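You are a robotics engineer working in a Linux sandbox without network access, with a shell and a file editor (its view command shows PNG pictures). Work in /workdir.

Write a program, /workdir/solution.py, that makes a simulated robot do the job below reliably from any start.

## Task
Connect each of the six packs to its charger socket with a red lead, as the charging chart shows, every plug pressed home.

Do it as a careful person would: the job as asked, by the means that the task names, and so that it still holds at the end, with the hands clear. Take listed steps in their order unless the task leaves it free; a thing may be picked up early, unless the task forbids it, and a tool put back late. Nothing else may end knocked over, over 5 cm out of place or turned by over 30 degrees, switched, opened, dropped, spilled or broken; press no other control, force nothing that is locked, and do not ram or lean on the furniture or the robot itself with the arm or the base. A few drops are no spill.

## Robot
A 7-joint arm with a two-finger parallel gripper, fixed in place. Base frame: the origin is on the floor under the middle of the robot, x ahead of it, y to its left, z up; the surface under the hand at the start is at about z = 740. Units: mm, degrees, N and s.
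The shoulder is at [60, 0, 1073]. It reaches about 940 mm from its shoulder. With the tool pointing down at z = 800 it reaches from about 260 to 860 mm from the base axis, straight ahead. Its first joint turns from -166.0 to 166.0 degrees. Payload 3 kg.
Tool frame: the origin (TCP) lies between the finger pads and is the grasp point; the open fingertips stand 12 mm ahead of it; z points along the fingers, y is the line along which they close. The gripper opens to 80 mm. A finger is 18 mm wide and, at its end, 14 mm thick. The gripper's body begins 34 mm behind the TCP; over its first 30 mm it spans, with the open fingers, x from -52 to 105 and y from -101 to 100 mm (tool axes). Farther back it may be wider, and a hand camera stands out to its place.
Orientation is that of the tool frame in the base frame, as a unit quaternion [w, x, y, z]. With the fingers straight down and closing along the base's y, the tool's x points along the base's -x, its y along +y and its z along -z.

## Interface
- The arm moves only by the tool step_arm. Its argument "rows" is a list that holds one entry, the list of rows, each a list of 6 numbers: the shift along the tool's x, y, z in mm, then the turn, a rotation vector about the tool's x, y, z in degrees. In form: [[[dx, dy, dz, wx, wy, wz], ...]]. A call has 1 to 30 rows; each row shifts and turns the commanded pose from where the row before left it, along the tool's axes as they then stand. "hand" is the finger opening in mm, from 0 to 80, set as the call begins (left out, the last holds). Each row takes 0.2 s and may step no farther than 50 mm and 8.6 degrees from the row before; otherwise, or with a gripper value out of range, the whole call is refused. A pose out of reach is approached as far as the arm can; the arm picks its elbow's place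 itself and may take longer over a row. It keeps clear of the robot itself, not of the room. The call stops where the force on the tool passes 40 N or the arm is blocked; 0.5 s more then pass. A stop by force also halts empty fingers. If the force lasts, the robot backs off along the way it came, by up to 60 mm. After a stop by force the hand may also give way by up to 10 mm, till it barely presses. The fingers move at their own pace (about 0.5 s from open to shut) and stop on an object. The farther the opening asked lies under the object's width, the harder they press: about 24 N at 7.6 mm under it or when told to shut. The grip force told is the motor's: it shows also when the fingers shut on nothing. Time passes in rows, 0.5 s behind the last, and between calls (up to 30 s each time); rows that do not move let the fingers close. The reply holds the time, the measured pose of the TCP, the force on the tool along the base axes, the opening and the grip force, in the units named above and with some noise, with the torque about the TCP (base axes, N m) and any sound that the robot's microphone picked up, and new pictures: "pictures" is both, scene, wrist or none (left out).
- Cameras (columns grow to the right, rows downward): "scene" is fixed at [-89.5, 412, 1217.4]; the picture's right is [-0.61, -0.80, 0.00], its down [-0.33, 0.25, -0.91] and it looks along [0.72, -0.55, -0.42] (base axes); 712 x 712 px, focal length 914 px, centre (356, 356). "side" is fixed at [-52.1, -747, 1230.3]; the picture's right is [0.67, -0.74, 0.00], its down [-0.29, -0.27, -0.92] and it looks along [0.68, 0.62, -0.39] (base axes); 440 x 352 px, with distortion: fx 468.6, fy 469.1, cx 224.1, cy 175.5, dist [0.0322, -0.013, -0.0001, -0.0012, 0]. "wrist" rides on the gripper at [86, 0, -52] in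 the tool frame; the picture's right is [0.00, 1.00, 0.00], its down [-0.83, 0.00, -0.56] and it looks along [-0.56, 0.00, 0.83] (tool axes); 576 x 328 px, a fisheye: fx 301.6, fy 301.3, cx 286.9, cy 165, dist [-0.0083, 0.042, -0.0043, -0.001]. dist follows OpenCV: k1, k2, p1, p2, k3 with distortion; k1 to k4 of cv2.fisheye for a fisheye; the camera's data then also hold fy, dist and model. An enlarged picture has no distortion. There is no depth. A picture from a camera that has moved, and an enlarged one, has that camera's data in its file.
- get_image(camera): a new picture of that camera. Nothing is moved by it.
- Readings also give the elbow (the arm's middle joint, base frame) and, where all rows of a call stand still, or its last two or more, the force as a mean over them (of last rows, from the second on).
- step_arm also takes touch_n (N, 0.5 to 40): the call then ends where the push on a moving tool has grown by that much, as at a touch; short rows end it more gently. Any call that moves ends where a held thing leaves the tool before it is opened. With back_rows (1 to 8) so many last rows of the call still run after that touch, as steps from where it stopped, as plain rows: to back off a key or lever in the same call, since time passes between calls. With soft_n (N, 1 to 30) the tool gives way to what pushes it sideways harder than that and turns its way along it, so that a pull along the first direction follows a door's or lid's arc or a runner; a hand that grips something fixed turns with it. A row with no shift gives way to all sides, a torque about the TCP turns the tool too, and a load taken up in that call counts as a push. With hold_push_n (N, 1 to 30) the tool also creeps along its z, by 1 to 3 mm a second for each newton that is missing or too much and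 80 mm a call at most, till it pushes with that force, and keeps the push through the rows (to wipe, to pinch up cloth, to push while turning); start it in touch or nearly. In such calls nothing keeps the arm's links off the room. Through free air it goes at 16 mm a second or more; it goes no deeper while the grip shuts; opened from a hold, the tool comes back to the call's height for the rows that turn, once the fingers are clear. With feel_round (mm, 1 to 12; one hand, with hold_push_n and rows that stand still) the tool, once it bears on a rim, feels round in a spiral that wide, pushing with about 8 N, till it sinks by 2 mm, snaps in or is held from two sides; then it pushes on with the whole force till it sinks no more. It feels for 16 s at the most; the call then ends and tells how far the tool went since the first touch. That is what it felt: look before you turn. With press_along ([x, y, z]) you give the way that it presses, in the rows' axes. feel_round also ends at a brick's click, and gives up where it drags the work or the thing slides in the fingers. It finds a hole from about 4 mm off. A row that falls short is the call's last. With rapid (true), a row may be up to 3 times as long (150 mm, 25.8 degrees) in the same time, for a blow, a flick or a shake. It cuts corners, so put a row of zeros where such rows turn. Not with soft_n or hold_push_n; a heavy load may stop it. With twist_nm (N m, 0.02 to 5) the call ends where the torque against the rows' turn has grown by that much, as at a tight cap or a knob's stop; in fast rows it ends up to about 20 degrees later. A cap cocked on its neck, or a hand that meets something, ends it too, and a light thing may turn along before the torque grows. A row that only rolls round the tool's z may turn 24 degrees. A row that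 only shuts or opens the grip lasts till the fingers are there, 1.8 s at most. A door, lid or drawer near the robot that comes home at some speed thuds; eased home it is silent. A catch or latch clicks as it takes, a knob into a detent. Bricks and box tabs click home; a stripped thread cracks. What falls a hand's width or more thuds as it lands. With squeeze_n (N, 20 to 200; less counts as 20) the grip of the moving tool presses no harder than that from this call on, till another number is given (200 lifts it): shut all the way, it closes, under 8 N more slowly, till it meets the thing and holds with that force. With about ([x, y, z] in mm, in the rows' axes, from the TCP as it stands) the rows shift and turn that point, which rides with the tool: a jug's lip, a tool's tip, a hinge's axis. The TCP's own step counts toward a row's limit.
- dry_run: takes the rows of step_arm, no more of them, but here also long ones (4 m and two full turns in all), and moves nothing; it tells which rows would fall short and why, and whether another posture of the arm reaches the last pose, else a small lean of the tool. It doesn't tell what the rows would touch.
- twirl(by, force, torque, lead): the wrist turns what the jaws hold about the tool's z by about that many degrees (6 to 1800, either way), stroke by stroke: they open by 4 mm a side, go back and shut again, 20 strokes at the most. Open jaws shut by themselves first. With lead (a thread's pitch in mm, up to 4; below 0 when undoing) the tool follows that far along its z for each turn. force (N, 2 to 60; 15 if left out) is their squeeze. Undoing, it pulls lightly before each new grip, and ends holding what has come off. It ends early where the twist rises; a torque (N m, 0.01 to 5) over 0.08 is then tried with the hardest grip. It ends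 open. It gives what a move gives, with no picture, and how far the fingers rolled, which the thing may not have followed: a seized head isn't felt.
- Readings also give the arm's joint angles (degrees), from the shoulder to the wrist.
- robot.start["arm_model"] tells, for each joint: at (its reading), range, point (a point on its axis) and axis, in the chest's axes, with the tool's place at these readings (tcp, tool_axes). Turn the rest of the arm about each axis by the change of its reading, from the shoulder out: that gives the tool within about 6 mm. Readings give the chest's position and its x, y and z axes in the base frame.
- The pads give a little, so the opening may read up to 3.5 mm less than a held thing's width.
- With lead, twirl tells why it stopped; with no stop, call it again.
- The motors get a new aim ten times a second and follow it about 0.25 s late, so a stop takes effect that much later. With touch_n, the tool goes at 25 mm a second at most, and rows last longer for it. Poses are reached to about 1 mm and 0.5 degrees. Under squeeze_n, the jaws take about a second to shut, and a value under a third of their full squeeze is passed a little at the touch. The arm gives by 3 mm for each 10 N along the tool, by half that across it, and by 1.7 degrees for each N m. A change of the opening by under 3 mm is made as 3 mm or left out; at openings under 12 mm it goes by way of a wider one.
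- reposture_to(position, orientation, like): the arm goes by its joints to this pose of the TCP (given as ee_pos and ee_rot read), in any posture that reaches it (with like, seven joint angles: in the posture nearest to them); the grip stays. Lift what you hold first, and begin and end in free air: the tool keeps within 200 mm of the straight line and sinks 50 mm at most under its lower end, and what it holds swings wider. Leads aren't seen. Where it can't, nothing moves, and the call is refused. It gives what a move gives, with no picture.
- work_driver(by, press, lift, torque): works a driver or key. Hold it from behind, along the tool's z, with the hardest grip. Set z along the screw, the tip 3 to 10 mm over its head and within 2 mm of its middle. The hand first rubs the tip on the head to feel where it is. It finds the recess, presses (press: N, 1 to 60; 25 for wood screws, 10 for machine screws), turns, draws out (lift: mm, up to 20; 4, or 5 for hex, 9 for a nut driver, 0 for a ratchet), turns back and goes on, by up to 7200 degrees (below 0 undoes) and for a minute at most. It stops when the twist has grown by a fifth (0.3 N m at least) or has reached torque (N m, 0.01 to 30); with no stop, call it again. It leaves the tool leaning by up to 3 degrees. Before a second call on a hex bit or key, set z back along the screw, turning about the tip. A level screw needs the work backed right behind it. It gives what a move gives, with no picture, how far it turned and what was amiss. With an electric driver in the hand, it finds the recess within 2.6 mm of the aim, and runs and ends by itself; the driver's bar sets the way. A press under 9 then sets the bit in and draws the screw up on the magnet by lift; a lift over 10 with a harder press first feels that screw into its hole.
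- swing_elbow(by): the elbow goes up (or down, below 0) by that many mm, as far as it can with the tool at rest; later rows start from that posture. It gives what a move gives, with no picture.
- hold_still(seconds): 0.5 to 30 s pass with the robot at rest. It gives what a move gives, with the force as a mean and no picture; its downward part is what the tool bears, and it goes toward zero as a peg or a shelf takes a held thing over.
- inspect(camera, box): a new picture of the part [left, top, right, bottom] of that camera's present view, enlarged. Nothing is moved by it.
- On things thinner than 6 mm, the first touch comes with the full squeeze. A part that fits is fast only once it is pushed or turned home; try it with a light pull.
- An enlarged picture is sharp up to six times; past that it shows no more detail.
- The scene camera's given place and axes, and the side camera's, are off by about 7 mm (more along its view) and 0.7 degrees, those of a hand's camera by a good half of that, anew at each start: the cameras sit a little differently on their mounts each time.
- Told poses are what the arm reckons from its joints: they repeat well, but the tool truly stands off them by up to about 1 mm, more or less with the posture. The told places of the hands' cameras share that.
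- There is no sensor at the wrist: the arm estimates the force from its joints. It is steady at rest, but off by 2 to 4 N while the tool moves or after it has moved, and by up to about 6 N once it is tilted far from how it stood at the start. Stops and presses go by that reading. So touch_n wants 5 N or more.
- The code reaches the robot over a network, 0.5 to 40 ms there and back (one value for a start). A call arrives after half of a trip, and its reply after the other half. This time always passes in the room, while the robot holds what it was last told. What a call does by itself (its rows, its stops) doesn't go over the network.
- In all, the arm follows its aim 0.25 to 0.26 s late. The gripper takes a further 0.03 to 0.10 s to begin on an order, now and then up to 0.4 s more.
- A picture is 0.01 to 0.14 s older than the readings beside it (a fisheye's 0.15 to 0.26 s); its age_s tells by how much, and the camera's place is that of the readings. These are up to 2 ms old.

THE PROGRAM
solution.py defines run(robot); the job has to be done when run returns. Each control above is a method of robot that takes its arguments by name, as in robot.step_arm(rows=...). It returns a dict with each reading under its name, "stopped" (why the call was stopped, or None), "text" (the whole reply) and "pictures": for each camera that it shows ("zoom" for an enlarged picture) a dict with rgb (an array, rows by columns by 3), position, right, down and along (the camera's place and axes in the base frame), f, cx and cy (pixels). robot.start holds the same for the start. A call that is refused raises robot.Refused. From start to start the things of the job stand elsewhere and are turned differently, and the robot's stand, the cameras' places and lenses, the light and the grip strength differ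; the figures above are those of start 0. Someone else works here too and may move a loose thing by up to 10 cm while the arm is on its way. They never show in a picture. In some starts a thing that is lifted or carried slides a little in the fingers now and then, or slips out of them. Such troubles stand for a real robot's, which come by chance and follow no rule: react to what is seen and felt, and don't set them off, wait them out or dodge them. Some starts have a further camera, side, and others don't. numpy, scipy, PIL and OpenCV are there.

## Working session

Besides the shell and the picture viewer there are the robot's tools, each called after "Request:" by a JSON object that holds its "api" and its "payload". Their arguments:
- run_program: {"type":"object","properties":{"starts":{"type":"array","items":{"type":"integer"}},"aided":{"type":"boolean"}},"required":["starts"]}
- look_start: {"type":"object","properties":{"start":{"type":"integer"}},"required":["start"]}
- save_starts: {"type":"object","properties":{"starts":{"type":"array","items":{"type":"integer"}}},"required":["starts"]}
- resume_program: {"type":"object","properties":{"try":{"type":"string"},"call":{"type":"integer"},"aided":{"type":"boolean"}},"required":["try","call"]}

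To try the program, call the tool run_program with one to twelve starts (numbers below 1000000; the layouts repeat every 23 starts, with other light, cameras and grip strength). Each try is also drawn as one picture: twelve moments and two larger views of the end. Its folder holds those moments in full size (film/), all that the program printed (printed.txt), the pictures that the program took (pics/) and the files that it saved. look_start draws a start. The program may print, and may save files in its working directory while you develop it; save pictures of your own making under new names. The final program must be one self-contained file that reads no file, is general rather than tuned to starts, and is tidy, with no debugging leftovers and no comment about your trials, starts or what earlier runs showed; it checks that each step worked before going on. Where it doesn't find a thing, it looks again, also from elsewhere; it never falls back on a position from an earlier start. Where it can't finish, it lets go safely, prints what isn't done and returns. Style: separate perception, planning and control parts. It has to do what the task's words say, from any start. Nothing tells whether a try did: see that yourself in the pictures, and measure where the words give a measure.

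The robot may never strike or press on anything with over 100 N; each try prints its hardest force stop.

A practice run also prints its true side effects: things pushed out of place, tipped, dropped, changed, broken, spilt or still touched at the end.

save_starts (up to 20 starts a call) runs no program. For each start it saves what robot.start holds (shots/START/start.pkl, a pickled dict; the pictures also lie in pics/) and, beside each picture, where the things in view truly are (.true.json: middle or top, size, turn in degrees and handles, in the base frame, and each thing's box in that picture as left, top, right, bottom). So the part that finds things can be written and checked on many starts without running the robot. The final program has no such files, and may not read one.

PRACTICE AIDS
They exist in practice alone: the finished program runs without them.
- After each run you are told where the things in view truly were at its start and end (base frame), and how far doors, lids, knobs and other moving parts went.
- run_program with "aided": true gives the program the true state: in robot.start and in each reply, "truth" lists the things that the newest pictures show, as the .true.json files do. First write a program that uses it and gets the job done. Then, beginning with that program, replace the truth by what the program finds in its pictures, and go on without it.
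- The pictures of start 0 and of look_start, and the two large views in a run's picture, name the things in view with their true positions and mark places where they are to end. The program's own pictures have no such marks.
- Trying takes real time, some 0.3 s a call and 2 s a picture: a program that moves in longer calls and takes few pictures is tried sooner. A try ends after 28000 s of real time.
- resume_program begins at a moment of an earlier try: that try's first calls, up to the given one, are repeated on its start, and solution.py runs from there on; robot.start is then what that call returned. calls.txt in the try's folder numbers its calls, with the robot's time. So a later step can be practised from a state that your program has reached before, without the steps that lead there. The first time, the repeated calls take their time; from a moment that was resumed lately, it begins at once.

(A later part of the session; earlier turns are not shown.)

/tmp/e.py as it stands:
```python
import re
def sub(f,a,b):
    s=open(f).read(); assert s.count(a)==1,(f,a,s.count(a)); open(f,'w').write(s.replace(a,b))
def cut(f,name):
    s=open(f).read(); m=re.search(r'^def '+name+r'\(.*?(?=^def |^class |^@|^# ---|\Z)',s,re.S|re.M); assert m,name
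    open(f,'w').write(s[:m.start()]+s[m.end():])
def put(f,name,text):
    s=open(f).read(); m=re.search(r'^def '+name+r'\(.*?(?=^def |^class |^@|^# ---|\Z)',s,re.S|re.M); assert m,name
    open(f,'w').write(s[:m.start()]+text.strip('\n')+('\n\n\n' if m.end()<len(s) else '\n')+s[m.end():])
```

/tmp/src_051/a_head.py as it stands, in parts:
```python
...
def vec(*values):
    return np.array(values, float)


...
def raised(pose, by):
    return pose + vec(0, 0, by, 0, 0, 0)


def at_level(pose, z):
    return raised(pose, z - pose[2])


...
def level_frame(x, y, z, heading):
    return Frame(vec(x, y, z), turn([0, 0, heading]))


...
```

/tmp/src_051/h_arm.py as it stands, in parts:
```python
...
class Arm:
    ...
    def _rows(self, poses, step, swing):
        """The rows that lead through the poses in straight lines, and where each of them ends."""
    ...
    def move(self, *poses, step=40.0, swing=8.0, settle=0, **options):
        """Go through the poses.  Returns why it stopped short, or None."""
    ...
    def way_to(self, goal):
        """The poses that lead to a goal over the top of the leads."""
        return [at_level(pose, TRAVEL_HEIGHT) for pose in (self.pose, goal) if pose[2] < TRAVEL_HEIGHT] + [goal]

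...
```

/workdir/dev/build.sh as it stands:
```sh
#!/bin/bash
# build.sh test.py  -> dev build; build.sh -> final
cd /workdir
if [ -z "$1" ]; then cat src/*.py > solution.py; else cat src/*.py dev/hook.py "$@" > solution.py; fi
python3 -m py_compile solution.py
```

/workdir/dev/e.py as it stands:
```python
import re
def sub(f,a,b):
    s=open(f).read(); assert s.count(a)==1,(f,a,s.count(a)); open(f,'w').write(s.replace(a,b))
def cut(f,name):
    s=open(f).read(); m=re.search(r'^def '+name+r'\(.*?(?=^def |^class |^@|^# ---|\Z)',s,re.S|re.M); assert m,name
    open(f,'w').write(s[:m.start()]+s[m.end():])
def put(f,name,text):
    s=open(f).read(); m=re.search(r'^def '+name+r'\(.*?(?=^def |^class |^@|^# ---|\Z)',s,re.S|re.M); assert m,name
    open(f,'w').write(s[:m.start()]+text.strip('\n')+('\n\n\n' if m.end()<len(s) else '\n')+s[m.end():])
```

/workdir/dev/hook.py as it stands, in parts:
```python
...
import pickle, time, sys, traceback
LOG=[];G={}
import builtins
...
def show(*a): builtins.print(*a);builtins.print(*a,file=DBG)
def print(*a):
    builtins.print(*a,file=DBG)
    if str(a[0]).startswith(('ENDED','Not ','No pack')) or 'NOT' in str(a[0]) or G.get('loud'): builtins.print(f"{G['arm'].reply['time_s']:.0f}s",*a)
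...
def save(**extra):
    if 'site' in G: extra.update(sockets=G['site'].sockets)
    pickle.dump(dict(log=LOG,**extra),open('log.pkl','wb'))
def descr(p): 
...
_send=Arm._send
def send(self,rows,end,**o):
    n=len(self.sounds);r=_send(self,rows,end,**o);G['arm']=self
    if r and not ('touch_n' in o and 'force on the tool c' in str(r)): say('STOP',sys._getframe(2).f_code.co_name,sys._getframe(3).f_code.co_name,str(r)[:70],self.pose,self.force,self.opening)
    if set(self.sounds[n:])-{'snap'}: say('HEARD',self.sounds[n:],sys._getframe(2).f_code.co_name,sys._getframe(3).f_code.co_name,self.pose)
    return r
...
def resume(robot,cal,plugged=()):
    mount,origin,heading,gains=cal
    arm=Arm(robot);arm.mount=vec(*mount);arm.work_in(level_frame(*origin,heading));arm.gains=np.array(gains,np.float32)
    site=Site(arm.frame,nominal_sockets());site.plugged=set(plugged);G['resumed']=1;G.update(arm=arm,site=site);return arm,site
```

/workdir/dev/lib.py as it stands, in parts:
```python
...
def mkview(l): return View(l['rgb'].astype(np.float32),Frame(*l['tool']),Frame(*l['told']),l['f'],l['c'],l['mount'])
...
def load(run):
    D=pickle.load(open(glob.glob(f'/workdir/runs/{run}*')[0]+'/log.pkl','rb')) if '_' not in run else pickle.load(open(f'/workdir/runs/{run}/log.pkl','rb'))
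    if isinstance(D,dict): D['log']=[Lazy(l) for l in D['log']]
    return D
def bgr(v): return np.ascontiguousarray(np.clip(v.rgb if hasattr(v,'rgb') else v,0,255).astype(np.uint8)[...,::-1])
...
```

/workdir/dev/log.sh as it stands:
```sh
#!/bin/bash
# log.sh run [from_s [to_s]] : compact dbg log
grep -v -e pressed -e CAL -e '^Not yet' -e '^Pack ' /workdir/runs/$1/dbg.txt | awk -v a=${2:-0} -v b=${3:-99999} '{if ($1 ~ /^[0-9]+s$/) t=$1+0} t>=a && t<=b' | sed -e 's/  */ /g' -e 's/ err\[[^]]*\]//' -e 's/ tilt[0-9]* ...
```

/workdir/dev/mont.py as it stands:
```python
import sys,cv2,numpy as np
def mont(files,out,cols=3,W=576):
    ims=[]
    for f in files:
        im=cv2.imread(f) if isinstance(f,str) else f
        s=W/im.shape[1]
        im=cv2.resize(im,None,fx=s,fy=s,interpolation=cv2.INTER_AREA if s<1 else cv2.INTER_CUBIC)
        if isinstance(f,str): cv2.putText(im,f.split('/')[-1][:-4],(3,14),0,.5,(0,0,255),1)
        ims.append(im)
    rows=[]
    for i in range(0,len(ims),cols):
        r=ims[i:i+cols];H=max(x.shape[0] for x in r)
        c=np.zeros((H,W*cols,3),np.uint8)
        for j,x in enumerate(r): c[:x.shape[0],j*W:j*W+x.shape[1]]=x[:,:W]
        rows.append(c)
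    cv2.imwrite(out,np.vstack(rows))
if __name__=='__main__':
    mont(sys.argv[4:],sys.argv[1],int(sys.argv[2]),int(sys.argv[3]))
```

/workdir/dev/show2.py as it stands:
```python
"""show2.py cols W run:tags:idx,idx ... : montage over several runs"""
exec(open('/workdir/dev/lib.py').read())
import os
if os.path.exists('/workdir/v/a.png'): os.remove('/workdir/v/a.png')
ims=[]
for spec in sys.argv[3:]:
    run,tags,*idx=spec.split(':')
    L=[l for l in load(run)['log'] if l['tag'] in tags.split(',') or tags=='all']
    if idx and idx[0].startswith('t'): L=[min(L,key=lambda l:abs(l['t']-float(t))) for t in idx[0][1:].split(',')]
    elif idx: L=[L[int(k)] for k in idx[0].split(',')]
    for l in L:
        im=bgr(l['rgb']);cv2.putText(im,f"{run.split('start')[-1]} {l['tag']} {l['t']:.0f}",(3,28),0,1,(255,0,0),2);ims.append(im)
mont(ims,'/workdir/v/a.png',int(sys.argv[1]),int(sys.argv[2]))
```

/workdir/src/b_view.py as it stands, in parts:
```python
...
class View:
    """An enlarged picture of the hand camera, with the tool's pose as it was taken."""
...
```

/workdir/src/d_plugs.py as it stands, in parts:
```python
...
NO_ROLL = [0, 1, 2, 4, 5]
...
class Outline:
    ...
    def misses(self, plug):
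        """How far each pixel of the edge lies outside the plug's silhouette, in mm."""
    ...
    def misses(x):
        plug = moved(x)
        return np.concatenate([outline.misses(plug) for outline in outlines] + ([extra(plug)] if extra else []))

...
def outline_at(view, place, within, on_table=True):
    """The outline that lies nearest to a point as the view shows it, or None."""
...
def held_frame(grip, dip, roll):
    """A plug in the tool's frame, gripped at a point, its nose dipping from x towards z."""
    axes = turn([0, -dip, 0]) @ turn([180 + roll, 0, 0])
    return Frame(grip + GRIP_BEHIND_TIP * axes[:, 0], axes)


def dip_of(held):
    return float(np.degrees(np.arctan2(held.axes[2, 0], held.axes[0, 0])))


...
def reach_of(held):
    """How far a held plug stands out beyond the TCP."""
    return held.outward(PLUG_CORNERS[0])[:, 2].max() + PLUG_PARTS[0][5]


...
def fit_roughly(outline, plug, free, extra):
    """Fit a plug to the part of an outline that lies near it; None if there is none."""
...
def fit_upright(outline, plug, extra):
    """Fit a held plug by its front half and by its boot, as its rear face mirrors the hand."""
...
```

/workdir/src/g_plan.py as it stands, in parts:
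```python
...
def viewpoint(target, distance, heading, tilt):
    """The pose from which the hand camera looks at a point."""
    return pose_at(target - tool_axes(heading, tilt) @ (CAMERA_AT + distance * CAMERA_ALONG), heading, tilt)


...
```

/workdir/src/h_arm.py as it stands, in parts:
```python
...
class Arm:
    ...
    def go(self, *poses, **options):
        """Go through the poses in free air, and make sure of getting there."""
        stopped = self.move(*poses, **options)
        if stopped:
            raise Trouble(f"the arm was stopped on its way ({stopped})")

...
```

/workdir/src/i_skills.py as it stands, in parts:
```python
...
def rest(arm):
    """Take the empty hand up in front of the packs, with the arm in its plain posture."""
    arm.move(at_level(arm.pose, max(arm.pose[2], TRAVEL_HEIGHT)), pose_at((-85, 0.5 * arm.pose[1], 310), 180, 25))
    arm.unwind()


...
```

```bash
cd /workdir; f() { dev/log.sh $1 $2 $3 | awk '!(prev ~ /plug/ && $0 ~ /plug/ && prev !~ /pick/) {print prev} {prev=$0} END{print prev}' | cut -c1-300; }; f 053_start84 0 400; python3 dev/show2.py 4 390 053_start84:take_loose_lead:t70 053_start84:pack:0 053_start84:find_free_end:0,3 053_start80:pack:t340 053_start80:find_free_end:t347 053_start77:pack:t830 053_start77:find_free_end:t835
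```

```text
 | 44s pick [-33 -198 12 47 0 0] w 3
77s plug [-153 -136 6] h-89 p-1 r-179 | 85s pick [-153 -126 15 270 46 0] w 15 d42 d90 d90 pk | 125s PACK 3 | 147s !finish_lead the free end of a lead | 171s !finish_lead the free end of a lead | 194s !finish_lead the free end of a lead | 219s !finish_lead the free end of a lead | 243s !finish_lead t
278s HEARD ['pop'] go unplug [0 25 73 270 -0 0]
282s UNPLUGGED ['snap', 'pop'] 
316s CHECK {} 0  | 331s !pick the fingers did not sh | 351s !pick the fingers did not sh | 371s !pick the fingers did not sh | 391s !pick the fingers did not sh
```

View /workdir/v/a.png

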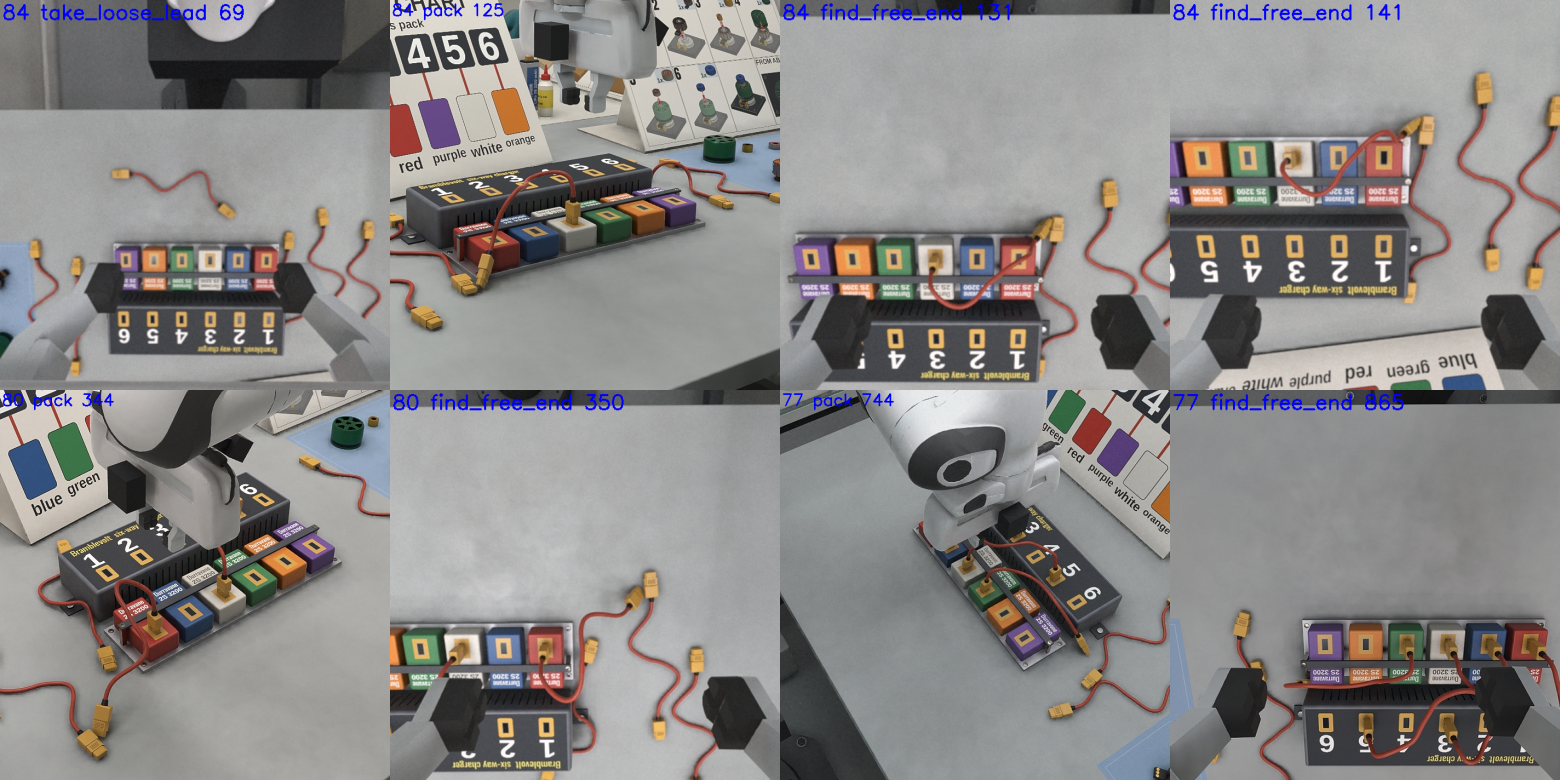

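```bash
cd /workdir; python3 dev/show2.py 4 390 053_start69:pack:t583 053_start69:measure_plug:t596 053_start69:measure_held:t606 053_start69:charger:t648 053_start75:trouble:t1422 053_start75:measure_plug:t1415 053_start80:pack:t1173 053_start80:trouble:t1221; grep -v pressed runs/053_start69/dbg.txt | awk '{if ($1 ~ /^[0-9]+s$/) t=$1+0} t>=560 && t<=650' | cut -c1-170; awk '$0 ~ / (59|60|61)[0-9]\.[0-9]/' runs/053_start69/calls.txt | cut -c1-140 | head -24
```

```text
564s  held [-9.3  0.6 31.1]  felt-0.4 91 W
   peck True 17:-4.8 21:-8.3
583s PACK 1  p1:0.8/1 p3:0.8/1 p4:0.8/1 c2:0.7/0 c5:0.7/0
596s plug [-55.8 243.9  15.3] h127 p40 r-171 err[-0.5  0.4  0.8] tilt50
603s pick [-53.7 241.4  29.1 122.6  15.5   0. ] w 16.0 dz-1.4 43.6
607s  held [10.9  0.  28.9]  felt0.1 51 W
609s HEARD ['pop'] go stand_up [-112.8  154.3   38.1  122.6  -30.    -0. ]
616s  held [-5.1 -0.1 30.5]  felt0.5 88 W
628s  held [-5.4  0.3 30.9]  felt-0.4 87 W
   peck True 17:-8.1 21:-8.2
648s CHARGER 3  p3:0.8/1 p4:0.8/1 c2:0.7/2 c3:0.7/1 c5:0.7/0
392 590.3 s dry_run
393 592.2 s step_arm
394 592.2 s inspect
395 592.4 s dry_run
396 595.5 s step_arm
397 595.5 s inspect
398 596.1 s get_image
399 598.5 s step_arm
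400 599.8 s step_arm
401 601.1 s step_arm
402 602.6 s step_arm
403 603.5 s step_arm
404 603.6 s dry_run
405 605.7 s step_arm
406 606.6 s step_arm
407 606.7 s inspect
408 609.2 s step_arm
409 613.4 s step_arm
410 614.8 s step_arm
411 615.7 s step_arm
412 615.7 s inspect
```

View /workdir/v/a.png

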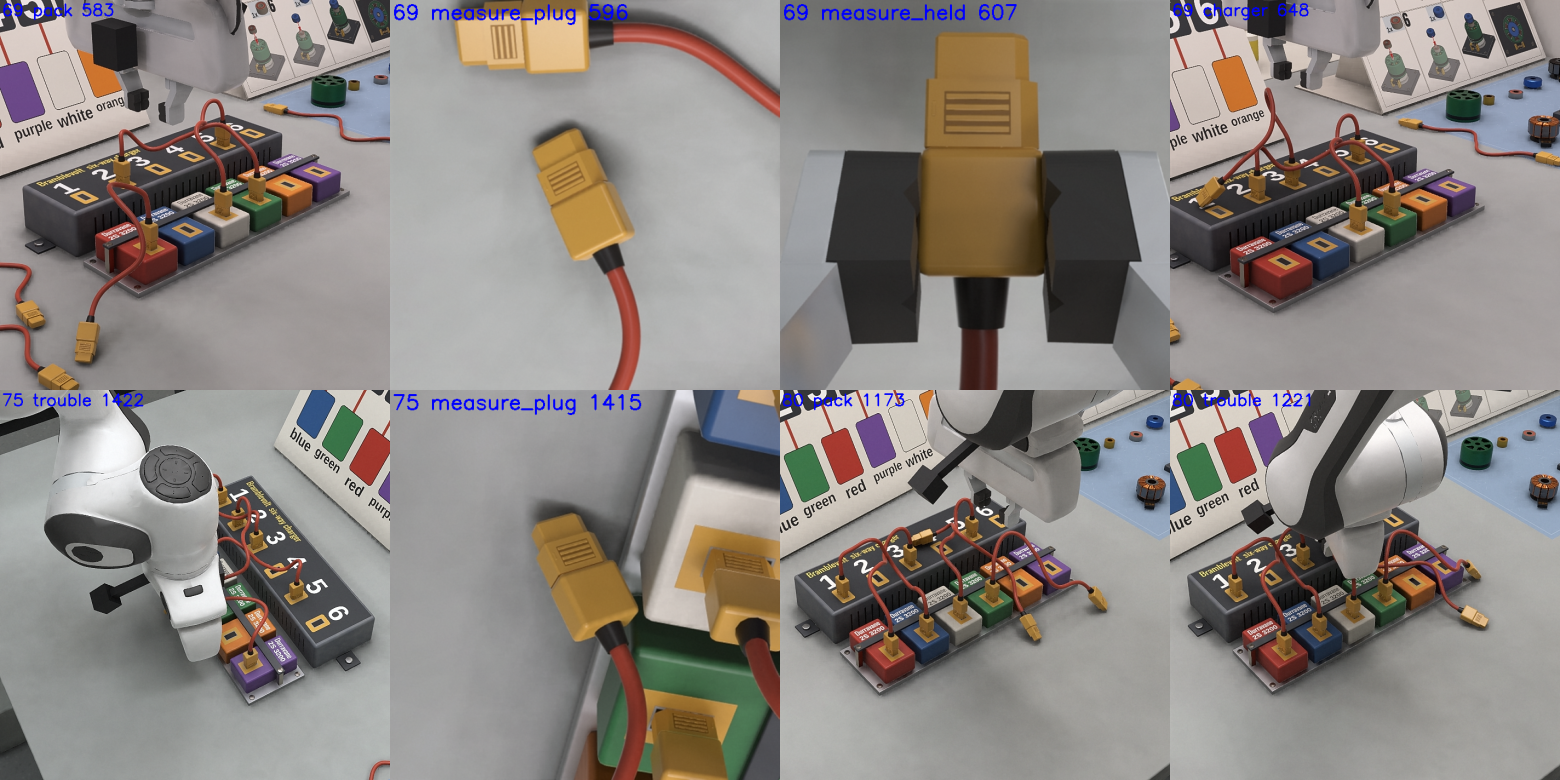

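```bash
cd /workdir; head -1 runs/053_start74/dbg.txt; grep -v pressed runs/053_start74/dbg.txt | awk '{if ($1 ~ /^[0-9]+s$/) t=$1+0} t>=630 && t<=1135' | grep -v -e held -e peck -e "Not yet" -e STOP | sed -e 's/  */ /g' -e 's/the arm was stopped on its way//' -e 's/err\[.*//' | cut -c1-150; python3 - <<'E'
import pickle,glob
f=sorted(glob.glob('/workdir/shots/*/start.pkl'))[0]
S=pickle.load(open(f,'rb'));print(S['arm_model'])
E
```

```text
CAL= ([5.557, 0.12, -7.519, -0.047, -0.059, 0.011], [519.48, -42.98, 740.29], 0.025, [0.9783, 1.0021, 1.021]) [97.3 -0.1 51.1]
654s plug [-134. 120.2 5.6] h93 p-1 r-179 
660s pick [-133.5 110.5 15.2 92.7 46. 0. ] w 16.0 dz0.9 27.8
662s SWIVEL moved [-133.5 110.5 0. 135. 0. 0. ] [-133.5 110.5 15.2 90. 0. 0. ] 90
668s TROUBLE in stand_up  (it fell short) [-134.4 110.9 51.4 135.1 -8.8 0.3] 16.0 [163.9, -10.6, -162.8, 161.0, -73.4, 10.0, 118.2]
692s plug [-137.2 131.1 5.9] h122 p-1 r-177 
700s pick [-134.4 122.6 19.4 128.4 46. -12. ] w 16.0 dz0.6 28.4
701s SWIVEL moved [-134.4 122.6 0. 180. 0. 0. ] [-134.4 122.6 19.4 90. 0. 0. ] 90
732s plug [ -64.2 -180.4 5.3] h171 p-1 r-1 
739s pick [ -55.8 -181.9 14.1 170.5 12.7 0. ] w 16.1 dz0.2 28.0
768s plug [-134.1 118.4 5.3] h92 p-1 r1 
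776s pick [-131.6 109.7 19.4 80. 46. 12. ] w 16.0 dz-0.9 28.2
777s SWIVEL moved [-131.6 109.7 0. 135. 0. 0. ] [-131.6 109.7 19.4 90. 0. 0. ] 90
785s TROUBLE in stand_up  (it fell short) [-132.2 111.5 50.5 134.9 -8.9 0.2] 16.0 [164.0, -11.0, -163.0, 160.5, -74.0, 10.1, 118.8]
808s plug [-132.9 121.7 5.8] h125 p-1 r2 
817s pick [-129.7 113.3 19.4 130.6 46. -12. ] w 16.0 dz0.4 28.4
818s SWIVEL moved [-110. 113.3 0. 135. 0. 0. ] [-129.7 113.3 19.3 90. 0. 0. ] 90
833s TROUBLE in stand_up  (it fell short) [-118.3 119.3 36.2 135.6 -26. -0.1] 16.0 [93.3, -98.6, -111.1, 163.5, -135.3, 105.7, 118.8]
856s plug [-115.9 140. 6.1] h122 p2 r0 
861s plug [-115.8 139.8 5.9] h122 p2 r-1 
868s pick [-111.2 132.4 13.8 121.9 10. 0. ] w 16.0 dz-0.4 27.8
898s plug [-127.9 -88.6 5.7] h-89 p-1 r179 
906s pick [-128.1 -79.9 14.1 271.3 12.7 0. ] w 16.0 dz0.0 27.9
938s plug [-135.2 116.5 5.7] h92 p-1 r-180 
946s pick [-137.2 107.8 19.4 97.5 46. -12. ] w 15.8 dz0.3 28.0
947s SWIVEL moved [-110. 107.8 0. 135. 0. 0. ] [-137.1 107.8 19.3 90. 0. 0. ] 90
969s TROUBLE in stand_up  (it fell short) [-120.3 116.1 39.2 135.5 -27.2 -0.4] 16.0 [92.5, -98.6, -111.4, 164.6, -136.7, 106.6, 118.5]
995s plug [-125.3 136.1 5.9] h119 p-0 r-177 
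1000s plug [-125.3 136.1 6. ] h119 p-0 r-176 
1007s pick [-126.1 137.5 12.5 119. 0.5 0. ] w 16.1 dz0.9 28.2
1040s plug [-125. -98.5 5.9] h-88 p-1 r-1 
1047s pick [-124.9 -100.1 12.6 272.3 1. 0. ] w 16.0 dz0.5 28.1
1078s plug [-123.7 -100.6 5.7] h-87 p-1 r-179 
1085s pick [-124.3 -92. 14.1 284.9 12.8 0. ] w 16.1 dz0.0 27.7
1116s plug [-134.4 117.1 5.8] h91 p-0 r-179 
1124s pick [-132. 108.4 19.3 85.4 46. 12. ] w 15.8 dz0.4 28.3
1125s SWIVEL moved [-132.1 108.4 0. 135. 0. 0. ] [-132.1 108.4 19.4 90. 0. 0. ] 90
1132s TROUBLE in stand_up  (it fell short) [-134.4 110.2 50.6 134.9 -8.5 0.2] 15.8 [163.8, -10.8, -163.2, 160.9, -73.3, 9.7, 117.8]
{'at': [8.65, -31.36, 1.61, 159.15, 1.09, 52.25, 9.36], 'range': [[-164.0, 164.0], [-99.0, 99.0], [-164.0, 164.0], [6.0, 174.0], [-164.0, 164.0], [-33.0, 179.0], [-209.0, 119.0]], 'point': [[60.0, 0.0, 0.0], [60.0, 0.0, 0.0], [-102.6, -24.7, 269.8], [-33.3, -11.8, 312.7], [315.7, 47.3, 142.6], [315.7, 47.3, 142.6], [402.4, 61.7, 35.5]], 'axis': [[0.0, 0.0, 1.0], [-0.1504, 0.9886, 0.0], [-0.5146, -0.0783, 0.8539], [-0.1741, 0.9846, -0.0147], [0.7797, 0.1287, -0.6128], [-0.1626, 0.9867, 0.0004], [-0.0008, 0.0003, -1.0]], 'slides': [False, False, False, False, False, False, False], 'tcp': [402.3, 61.7, -64.5], 'tool_axes': [[-1.0, 0.0001, 0.0008], [0.0001, 1.0, 0.0003], [-0.0008, 0.0003, -1.0]]}
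```

```bash
cd /workdir; python3 - <<'E'
exec(open('dev/e.py').read())
sub('dev/hook.py',"n=len(self.sounds);r=_send(self,rows,end,**o);G['arm']=self","n=len(self.sounds);r=_send(self,rows,end,**o);G['arm']=self;JOINTS.append((self.reply['time_s'],sys._getframe(3).f_code.co_name,self.pose,self.reply['joint angles'],self.force,self.opening))")
sub('dev/hook.py',"LOG=[];G={}","LOG=[];G={};JOINTS=[]")
sub('dev/hook.py',"dict(log=LOG,**extra)","dict(log=LOG,joints=JOINTS,**extra)")
E
cat > dev/t_a.py <<'E'
def _run(robot):
    arm,site=resume(robot,([5.557, 0.12, -7.519, -0.047, -0.059, 0.011], [519.48, -42.98, 740.29], 0.025, [0.9783, 1.0021, 1.021]))
    def fine(*poses,name=''):
        rows,aims=arm._rows(poses,40,8)
        for r,a in zip(rows,aims):
            if arm._send([r],a): break
    def seq():
        rest(arm)
        fine(viewpoint(vec(-110,0,0),370,180,30))
        for h in (150,112): fine(viewpoint(vec(-134,120,5),275,h,0))
        g=vec(-133.5,110.5,17,92.7,46,0)
        fine(*arm.way_to(raised(g,60)),g)
        fine(at_level(g,50),vec(-133,110,60,90,15,0),vec(-133,110,45,90,-30,0),vec(-133,110,30,90,0,0),vec(-133,110,60,90,15,0))
    seq()
    JOINTS.append((0,'----',np.zeros(6),np.zeros(7),0,0))
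    for dz in (0,20,40,60):
        try:
            r=robot.reposture_to(position=arm.reply['ee_pos'],orientation=arm.reply['ee_rot'],like=[10,10,0,160,0,30,90]);arm.reply=r;arm.aim=arm.tool
            show('ok',arm.pose,r['joint angles']);break
        except robot.Refused as e: show('refused',arm.pose,e);arm.move(raised(arm.pose,20))
E
dev/build.sh dev/t_a.py
```

```text
(no output)
```

Request:
{"api": "run_program", "payload": {"starts": [74]}}

```text
start 74: the program ran to its end; ended at 37 s after 42 calls; force stops 0; side effects: none; picture: runs/054_start74/film.png
truly, at the start (base frame, mm): charging lead middle [591.0, 157.0, 743.0]; yellow plug middle [694.0, 150.0, 745.0], turned -94.0 degrees; yellow plug middle [488.0, 163.0, 745.0], turned -94.0 degrees; charging lead middle [655.0, 230.0, 743.0]; yellow plug middle [744.0, 291.0, 745.0], turned -61.0 degrees; yellow plug middle [565.0, 190.0, 745.0], turned -61.0 degrees; charging lead middle [548.0, 244.0, 743.0]; yellow plug middle [647.0, 270.0, 745.0], turned -75.0 degrees; yellow plug middle [448.0, 218.0, 745.0], turned -75.0 degrees; charging lead middle [613.0, -236.0, 745.0]; yellow plug middle [708.0, -218.0, 745.0], turned -89.0 degrees; yellow plug middle [502.0, -225.0, 745.0], turned -88.0 degrees; charging lead middle [688.0, -264.0, 744.0]; yellow plug middle [791.0, -271.0, 745.0], turned -93.0 degrees; yellow plug middle [585.0, -257.0, 746.0], turned -94.0 degrees; charging lead middle [601.0, -357.0, 743.0]
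truly, at the end (base frame, mm): charging lead middle [591.0, 157.0, 743.0]; yellow plug middle [694.0, 150.0, 745.0], turned -94.0 degrees; yellow plug middle [488.0, 163.0, 745.0], turned -94.0 degrees; charging lead middle [655.0, 230.0, 743.0]; yellow plug middle [744.0, 291.0, 745.0], turned -61.0 degrees; yellow plug middle [565.0, 190.0, 745.0], turned -61.0 degrees; charging lead middle [548.0, 244.0, 743.0]; yellow plug middle [647.0, 270.0, 745.0], turned -75.0 degrees; yellow plug middle [448.0, 218.0, 745.0], turned -75.0 degrees; charging lead middle [613.0, -236.0, 745.0]; yellow plug middle [708.0, -218.0, 745.0], turned -89.0 degrees; yellow plug middle [502.0, -225.0, 745.0], turned -88.0 degrees; charging lead middle [688.0, -264.0, 744.0]; yellow plug middle [791.0, -271.0, 745.0], turned -93.0 degrees; yellow plug middle [585.0, -257.0, 746.0], turned -94.0 degrees; charging lead middle [601.0, -357.0, 743.0]
ok [-132.8  110.    56.1   90.3   -0.1    0.6] [32.1, 7.7, -16.0, 165.8, 16.5, 7.7, 89.6]
END 0 {}
```

```bash
cd /workdir; python3 - <<'E'
exec(open('dev/lib.py').read())
np.set_printoptions(precision=0)
for t,tag,p,j,f,o in load('054_start74')['joints']: print(round(t,1),p,np.array(j))
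E
cat runs/054_start74/dbg.txt | cut -c1-200
```

```text
1.8 [-85. 150. 310. 180.  25.   0.] [ 29. -11. -15. 132.   3.  84.  13.]
2.5 [-86. 113. 303. 180.  26.   0.] [ 27. -12. -18. 133.   1.  84.  10.]
3.2 [-87.  75. 295. 180.  28.   0.] [ 24. -11. -20. 133.  -1.  85.   6.]
3.9 [-88.  38. 288. 180.  29.   0.] [ 22. -10. -22. 134.  -3.  85.   2.]
4.6 [-89.   0. 281. 180.  30.   0.] [ 20.  -9. -24. 133.  -5.  85.  -1.]
5.3 [-102.   19.  268.  176.   26.   -0.] [ 20. -13. -23. 139.  -4.  79.   4.]
6.1 [-115.   39.  256.  172.   22.    0.] [ 22. -18. -24. 145.  -4.  73.  11.]
6.8 [-128.   58.  243.  169.   19.    0.] [ 22. -21. -22. 151.  -3.  67.  16.]
7.7 [-141.   77.  231.  165.   15.    0.] [ 22. -25. -19. 157.  -3.  61.  22.]
8.6 [-154.   96.  218.  161.   11.   -0.] [ 22. -28. -16. 162.  -2.  55.  29.]
9.3 [-167.  116.  206.  157.    7.   -0.] [ 22. -30. -12. 167.  -2.  48.  37.]
10.0 [-180.  135.  193.  154.    4.   -0.] [ 23. -32.  -7. 172.  -2.  43.  45.]
11.3 [-193.  154.  180.  150.   -0.   -0.] [ 47. -35. -32. 174. -28.  41.  72.]
12.0 [-187.  160.  180.  142.   -0.   -0.] [ 47. -33. -30. 172. -26.  39.  78.]
12.8 [-180.  166.  180.  135.   -0.   -0.] [ 47. -30. -29. 171. -23.  38.  85.]
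13.6 [-173.  172.  180.  127.   -0.   -0.] [ 46. -28. -27. 170. -21.  37.  91.]
14.3 [-166.  178.  180.  120.    0.   -0.] [ 47. -26. -27. 168. -20.  37.  99.]
15.0 [-160.  184.  180.  112.    0.   -0.] [ 47. -24. -26. 167. -17.  36. 105.]
15.7 [-157.  175.  180.  110.    5.   -0.] [ 48. -25. -30. 168. -13.  35. 100.]
16.4 [-154.  167.  179.  108.   10.   -0.] [ 49. -26. -36. 168.  -8.  34.  95.]
17.1 [-151.  159.  179.  106.   15.   -0.] [ 50. -27. -40. 168.  -4.  34.  90.]
17.9 [-148.  151.  178.  103.   20.   -0.] [ 52. -28. -46. 168.   1.  34.  85.]
18.6 [-145.  143.  177.  101.   26.    0.] [ 54. -30. -52. 168.   5.  34.  80.]
19.3 [-142.  135.  177.   99.   31.   -0.] [ 56. -32. -59. 168.   7.  34.  77.]
20.0 [-139.  127.  176.   97.   36.    0.] [ 57. -33. -64. 167.  10.  35.  73.]
20.7 [-136.  119.  176.   95.   41.   -0.] [ 59. -35. -70. 167.  13.  36.  70.]
21.5 [-133.  111.  175.   93.   46.   -0.] [ 60. -38. -75. 166.  15.  37.  66.]
22.2 [-133.  111.  142.   93.   46.   -0.] [ 70. -36. -86. 165.  16.  32.  62.]
22.9 [-133.  111.  110.   93.   46.   -0.] [ 80. -37. -97. 164.  17.  27.  57.]
23.6 [-133.  111.   77.   93.   46.   -0.] [  90.  -39. -108.  163.   17.   22.   54.]
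24.3 [-133.  111.   47.   93.   46.   -0.] [  98.  -42. -117.  161.   16.   18.   52.]
25.0 [-133.  110.   17.   93.   46.   -0.] [ 104.  -47. -124.  159.   15.   15.   49.]
25.8 [-133.  110.   50.   93.   46.   -0.] [  97.  -42. -116.  161.   16.   18.   52.]
26.5 [-133.  110.   52.   92.   40.   -0.] [ 100.  -37. -114.  163.   17.   14.   55.]
27.2 [-133.  110.   54.   92.   34.    0.] [ 103.  -32. -112.  165.   19.   10.   59.]
28.1 [-133.  110.   56.   91.   27.   -0.] [ 107.  -27. -111.  166.   20.    8.   63.]
28.9 [-133.  110.   58.   91.   21.    0.] [ 114.  -20. -113.  166.   22.    6.   68.]
29.7 [-133.  110.   60.   90.   15.   -0.] [ 123.  -14. -117.  167.   22.    6.   73.]
30.5 [-133.  110.   58.   90.    8.   -0.] [ 147.   -9. -137.  167.   14.    5.   85.]
31.4 [-133.  110.   55.   90.    0.   -0.] [ 164.   -8. -158.  166.  -23.    8.  118.]
32.1 [-133.  110.   56.   90.   -0.    0.] [ 164.   -8. -158.  166.  -24.    8.  118.]
0 [0. 0. 0. 0. 0. 0.] [0. 0. 0. 0. 0. 0. 0.]
32s STOP seq _run it fell short [-133.   110.1   56.3   90.1   -0.2    0.4] [-0.8  1.5  0.3] 79.9
ok [-132.8  110.    56.1   90.3   -0.1    0.6] [32.1, 7.7, -16.0, 165.8, 16.5, 7.7, 89.6]
END 0 {} 
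```

```bash
cd /workdir; grep -v pressed runs/053_start77/dbg.txt | awk '{if ($1 ~ /^[0-9]+s$/) t=$1+0} t>=765 && t<=850' | sed -e 's/  */ /g' | cut -c1-190;  grep -v pressed runs/053_start87/dbg.txt | awk '{if ($1 ~ /^[0-9]+s$/) t=$1+0} t>=290 && t<=325' | sed -e 's/  */ /g' | cut -c1-190; python3 dev/show2.py 7 220 053_start77:take_loose_lead:t683 053_start77:measure_held:t808,831,836,840,843 053_start77:trouble:t843 053_start87:measure_held:t305,312,316,319,322 053_start87:trouble:t322
```

```text
767s pick [ 72.5 -172.5 32.9 274.2 5.7 12. ] w 9.1 dz-0.3 32.1
780s held [21.8 -0.9 28.4] TRUE[-0.7 -0.3 2.5]t62 felt0.1 43 T
788s held [ 9.4 0.8 32.1] TRUE[ 0.9 -0.3 1.5]t41 felt0.1 64 T
797s held [ 0.7 0.7 33.3] TRUE[ 1.4 -1.2 1.2]t24 felt0.1 81 T
804s held [-0.9 0.9 33. ] TRUE[ 0.5 -0.8 1. ]t21 felt0.0 84 T
810s held [-2.6 0.8 32.7] TRUE[ 1.3 -1.2 0.6]t18 felt0.0 87 T
820s held [-2.5 0.9 32.7] TRUE[-0.2 1.4 0.7]t1 felt0.0 86 T
 peck False 17:-1.0 tool[-0. 1.4 -1. ] F[-2.6 0.9 19.4] M[-0.1 -0.1 0.1] TRUE[ 0.3 1.3 17.3]t0
838s held [-3.5 0.3 33. ] TRUE[-0.6 0.8 0.9]t0 felt-0.0 91 T
843s TROUBLE in measure_held the plug in the hand is not seen clearly [ 25.8 50.8 175. 360. -3.4 0. ] 9.1 
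Not yet: the plug in the hand is not seen clearly.
305s plug [-146.6 91.4 5.6] h94 p-1 r180 
311s STOP pick g stopped in row 4: the force on the tool passed its limit at 40 N (the [-145.4 81.6 15.6 93.3 45.8 -0. ] [ 0.9 -2.6 -0.7] 31.5
312s STOP pick g stopped in row 1: the force on the tool passed its limit at 40 N (the [-145.4 82. 15.4 93.3 45.7 0.1] [ 1.1 -1.3 -0.9] 18.8
312s pick [-146. 81.8 15.2 93.5 46. 0. ] w 18.8 dz0.2 0.1
313s SWIVEL moved [-145.4 82. 0. 180. 0. 0. ] [-145.4 82. 15.4 90. 0. 0. ] 90
322s TROUBLE in measure_held the plug in the hand is not seen clearly [-185.3 82. 80. 180. 15. -0. ] 18.8 
Not yet: the plug in the hand is not seen clearly.
```

View /workdir/v/a.png

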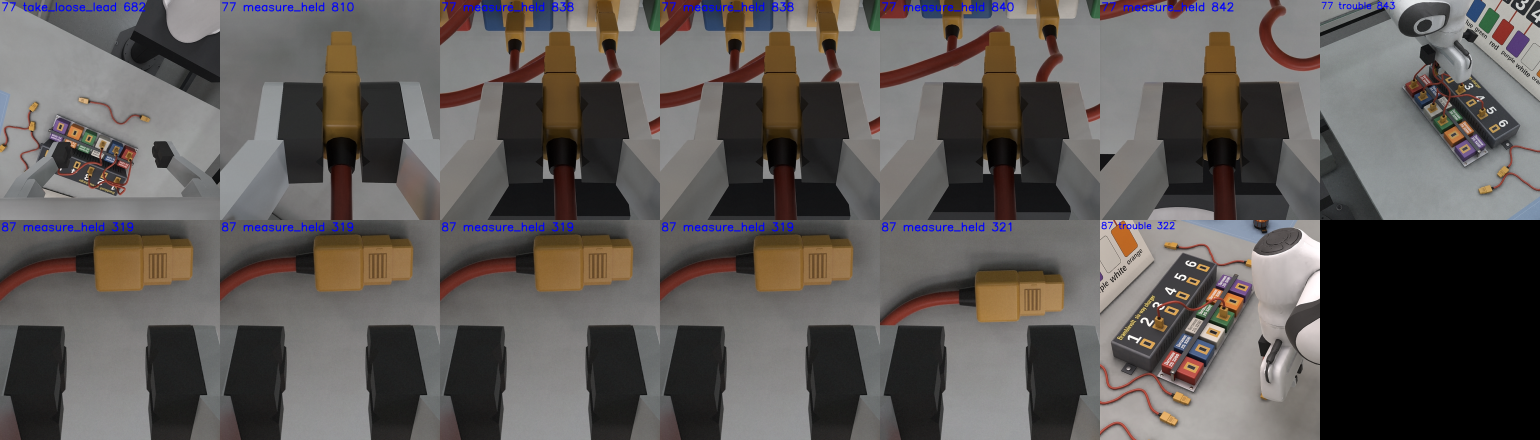

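```bash
cd /workdir; python3 - <<'E'
exec(open('dev/lib.py').read())
L=[l for l in load('053_start77')['log'] if l['tag']=='measure_held' and 805<l['t']<845]
ims=[]
for l in L:
    view=mkview(l);reach=33.2
    view = View(view.rgb, level_frame(0, 0, 0, 0), view.told, view.focal, view.centre, view.mount)
    outline = outline_at(view, vec(0, 0, 13), 25, on_table=False)
    if outline is None: print(l['t'],'no outline');continue
    felt=lambda plug:[(reach_of(plug) - reach) / 4] * 30
    fitting=lambda plug:0 if plug is None else (abs(outline.misses(plug)[~outline.hidden]) < 0.35).sum() * outline.spacing
    plugs = [fit_roughly(outline, held_frame(vec(-4, 0, 7), dip, roll), NO_ROLL, felt) for dip in (15, 40, 65) for roll in (90,270)]
    guesses = [fit_roughly(outline, held_frame(vec(-6, 0, 7), 90, roll), [0, 1, 2], felt) for roll in (90,270)]
    up=[fit_upright(outline,p,felt) for p in guesses+[max(plugs,key=fitting)] if p is not None]
    d=lambda P:[None if p is None else (round(dip_of(p)),round(p.origin[0],1),round(fitting(p))) for p in P]
    print(round(l['t']),d(plugs),d(up))
    im=bgr(view)
    for p,h in zip(outline.pixels,outline.hidden): cv2.circle(im,tuple(p.astype(int)),2,(255,0,0) if h else (0,255,0),-1)
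    ims.append(im)
mont(ims,'v/a.png',5,300)
E
```

```text
810 [(44, np.float64(7.7), 24), (39, np.float64(12.0), 38), (45, np.float64(7.6), 24), (40, np.float64(12.0), 37), (86, np.float64(-2.9), 34), (88, np.float64(-3.8), 37)] [(85, np.float64(-2.5), 19), (86, np.float64(-3.4), 30), (10, np.float64(3.9), 16)]
820 [(42, np.float64(7.7), 27), (42, np.float64(7.7), 26), (44, np.float64(7.6), 25), (47, np.float64(7.7), 26), (87, np.float64(-2.3), 38), (89, np.float64(-3.2), 42)] [(86, np.float64(-2.0), 20), (87, np.float64(-2.7), 22), (87, np.float64(-2.8), 23)]
838 [(41, np.float64(7.7), 25), (45, np.float64(7.7), 25), (45, np.float64(7.3), 26), (41, np.float64(8.0), 25), (91, np.float64(-3.1), 33), (90, np.float64(-3.7), 39)] [(86, np.float64(-2.3), 21), (87, np.float64(-3.0), 22), (87, np.float64(-3.0), 22)]
840 [(36, np.float64(13.9), 28), (41, np.float64(14.7), 32), (36, np.float64(13.9), 28), (39, np.float64(14.2), 29), (36, np.float64(13.9), 29), (41, np.float64(14.7), 31)] [None, None, None]
842 [(38, np.float64(14.0), 30), (41, np.float64(14.7), 31), (38, np.float64(14.0), 30), (41, np.float64(14.7), 31), (40, np.float64(14.5), 30), (41, np.float64(14.7), 31)] [None, (114, np.float64(-19.6), 4), None]
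```

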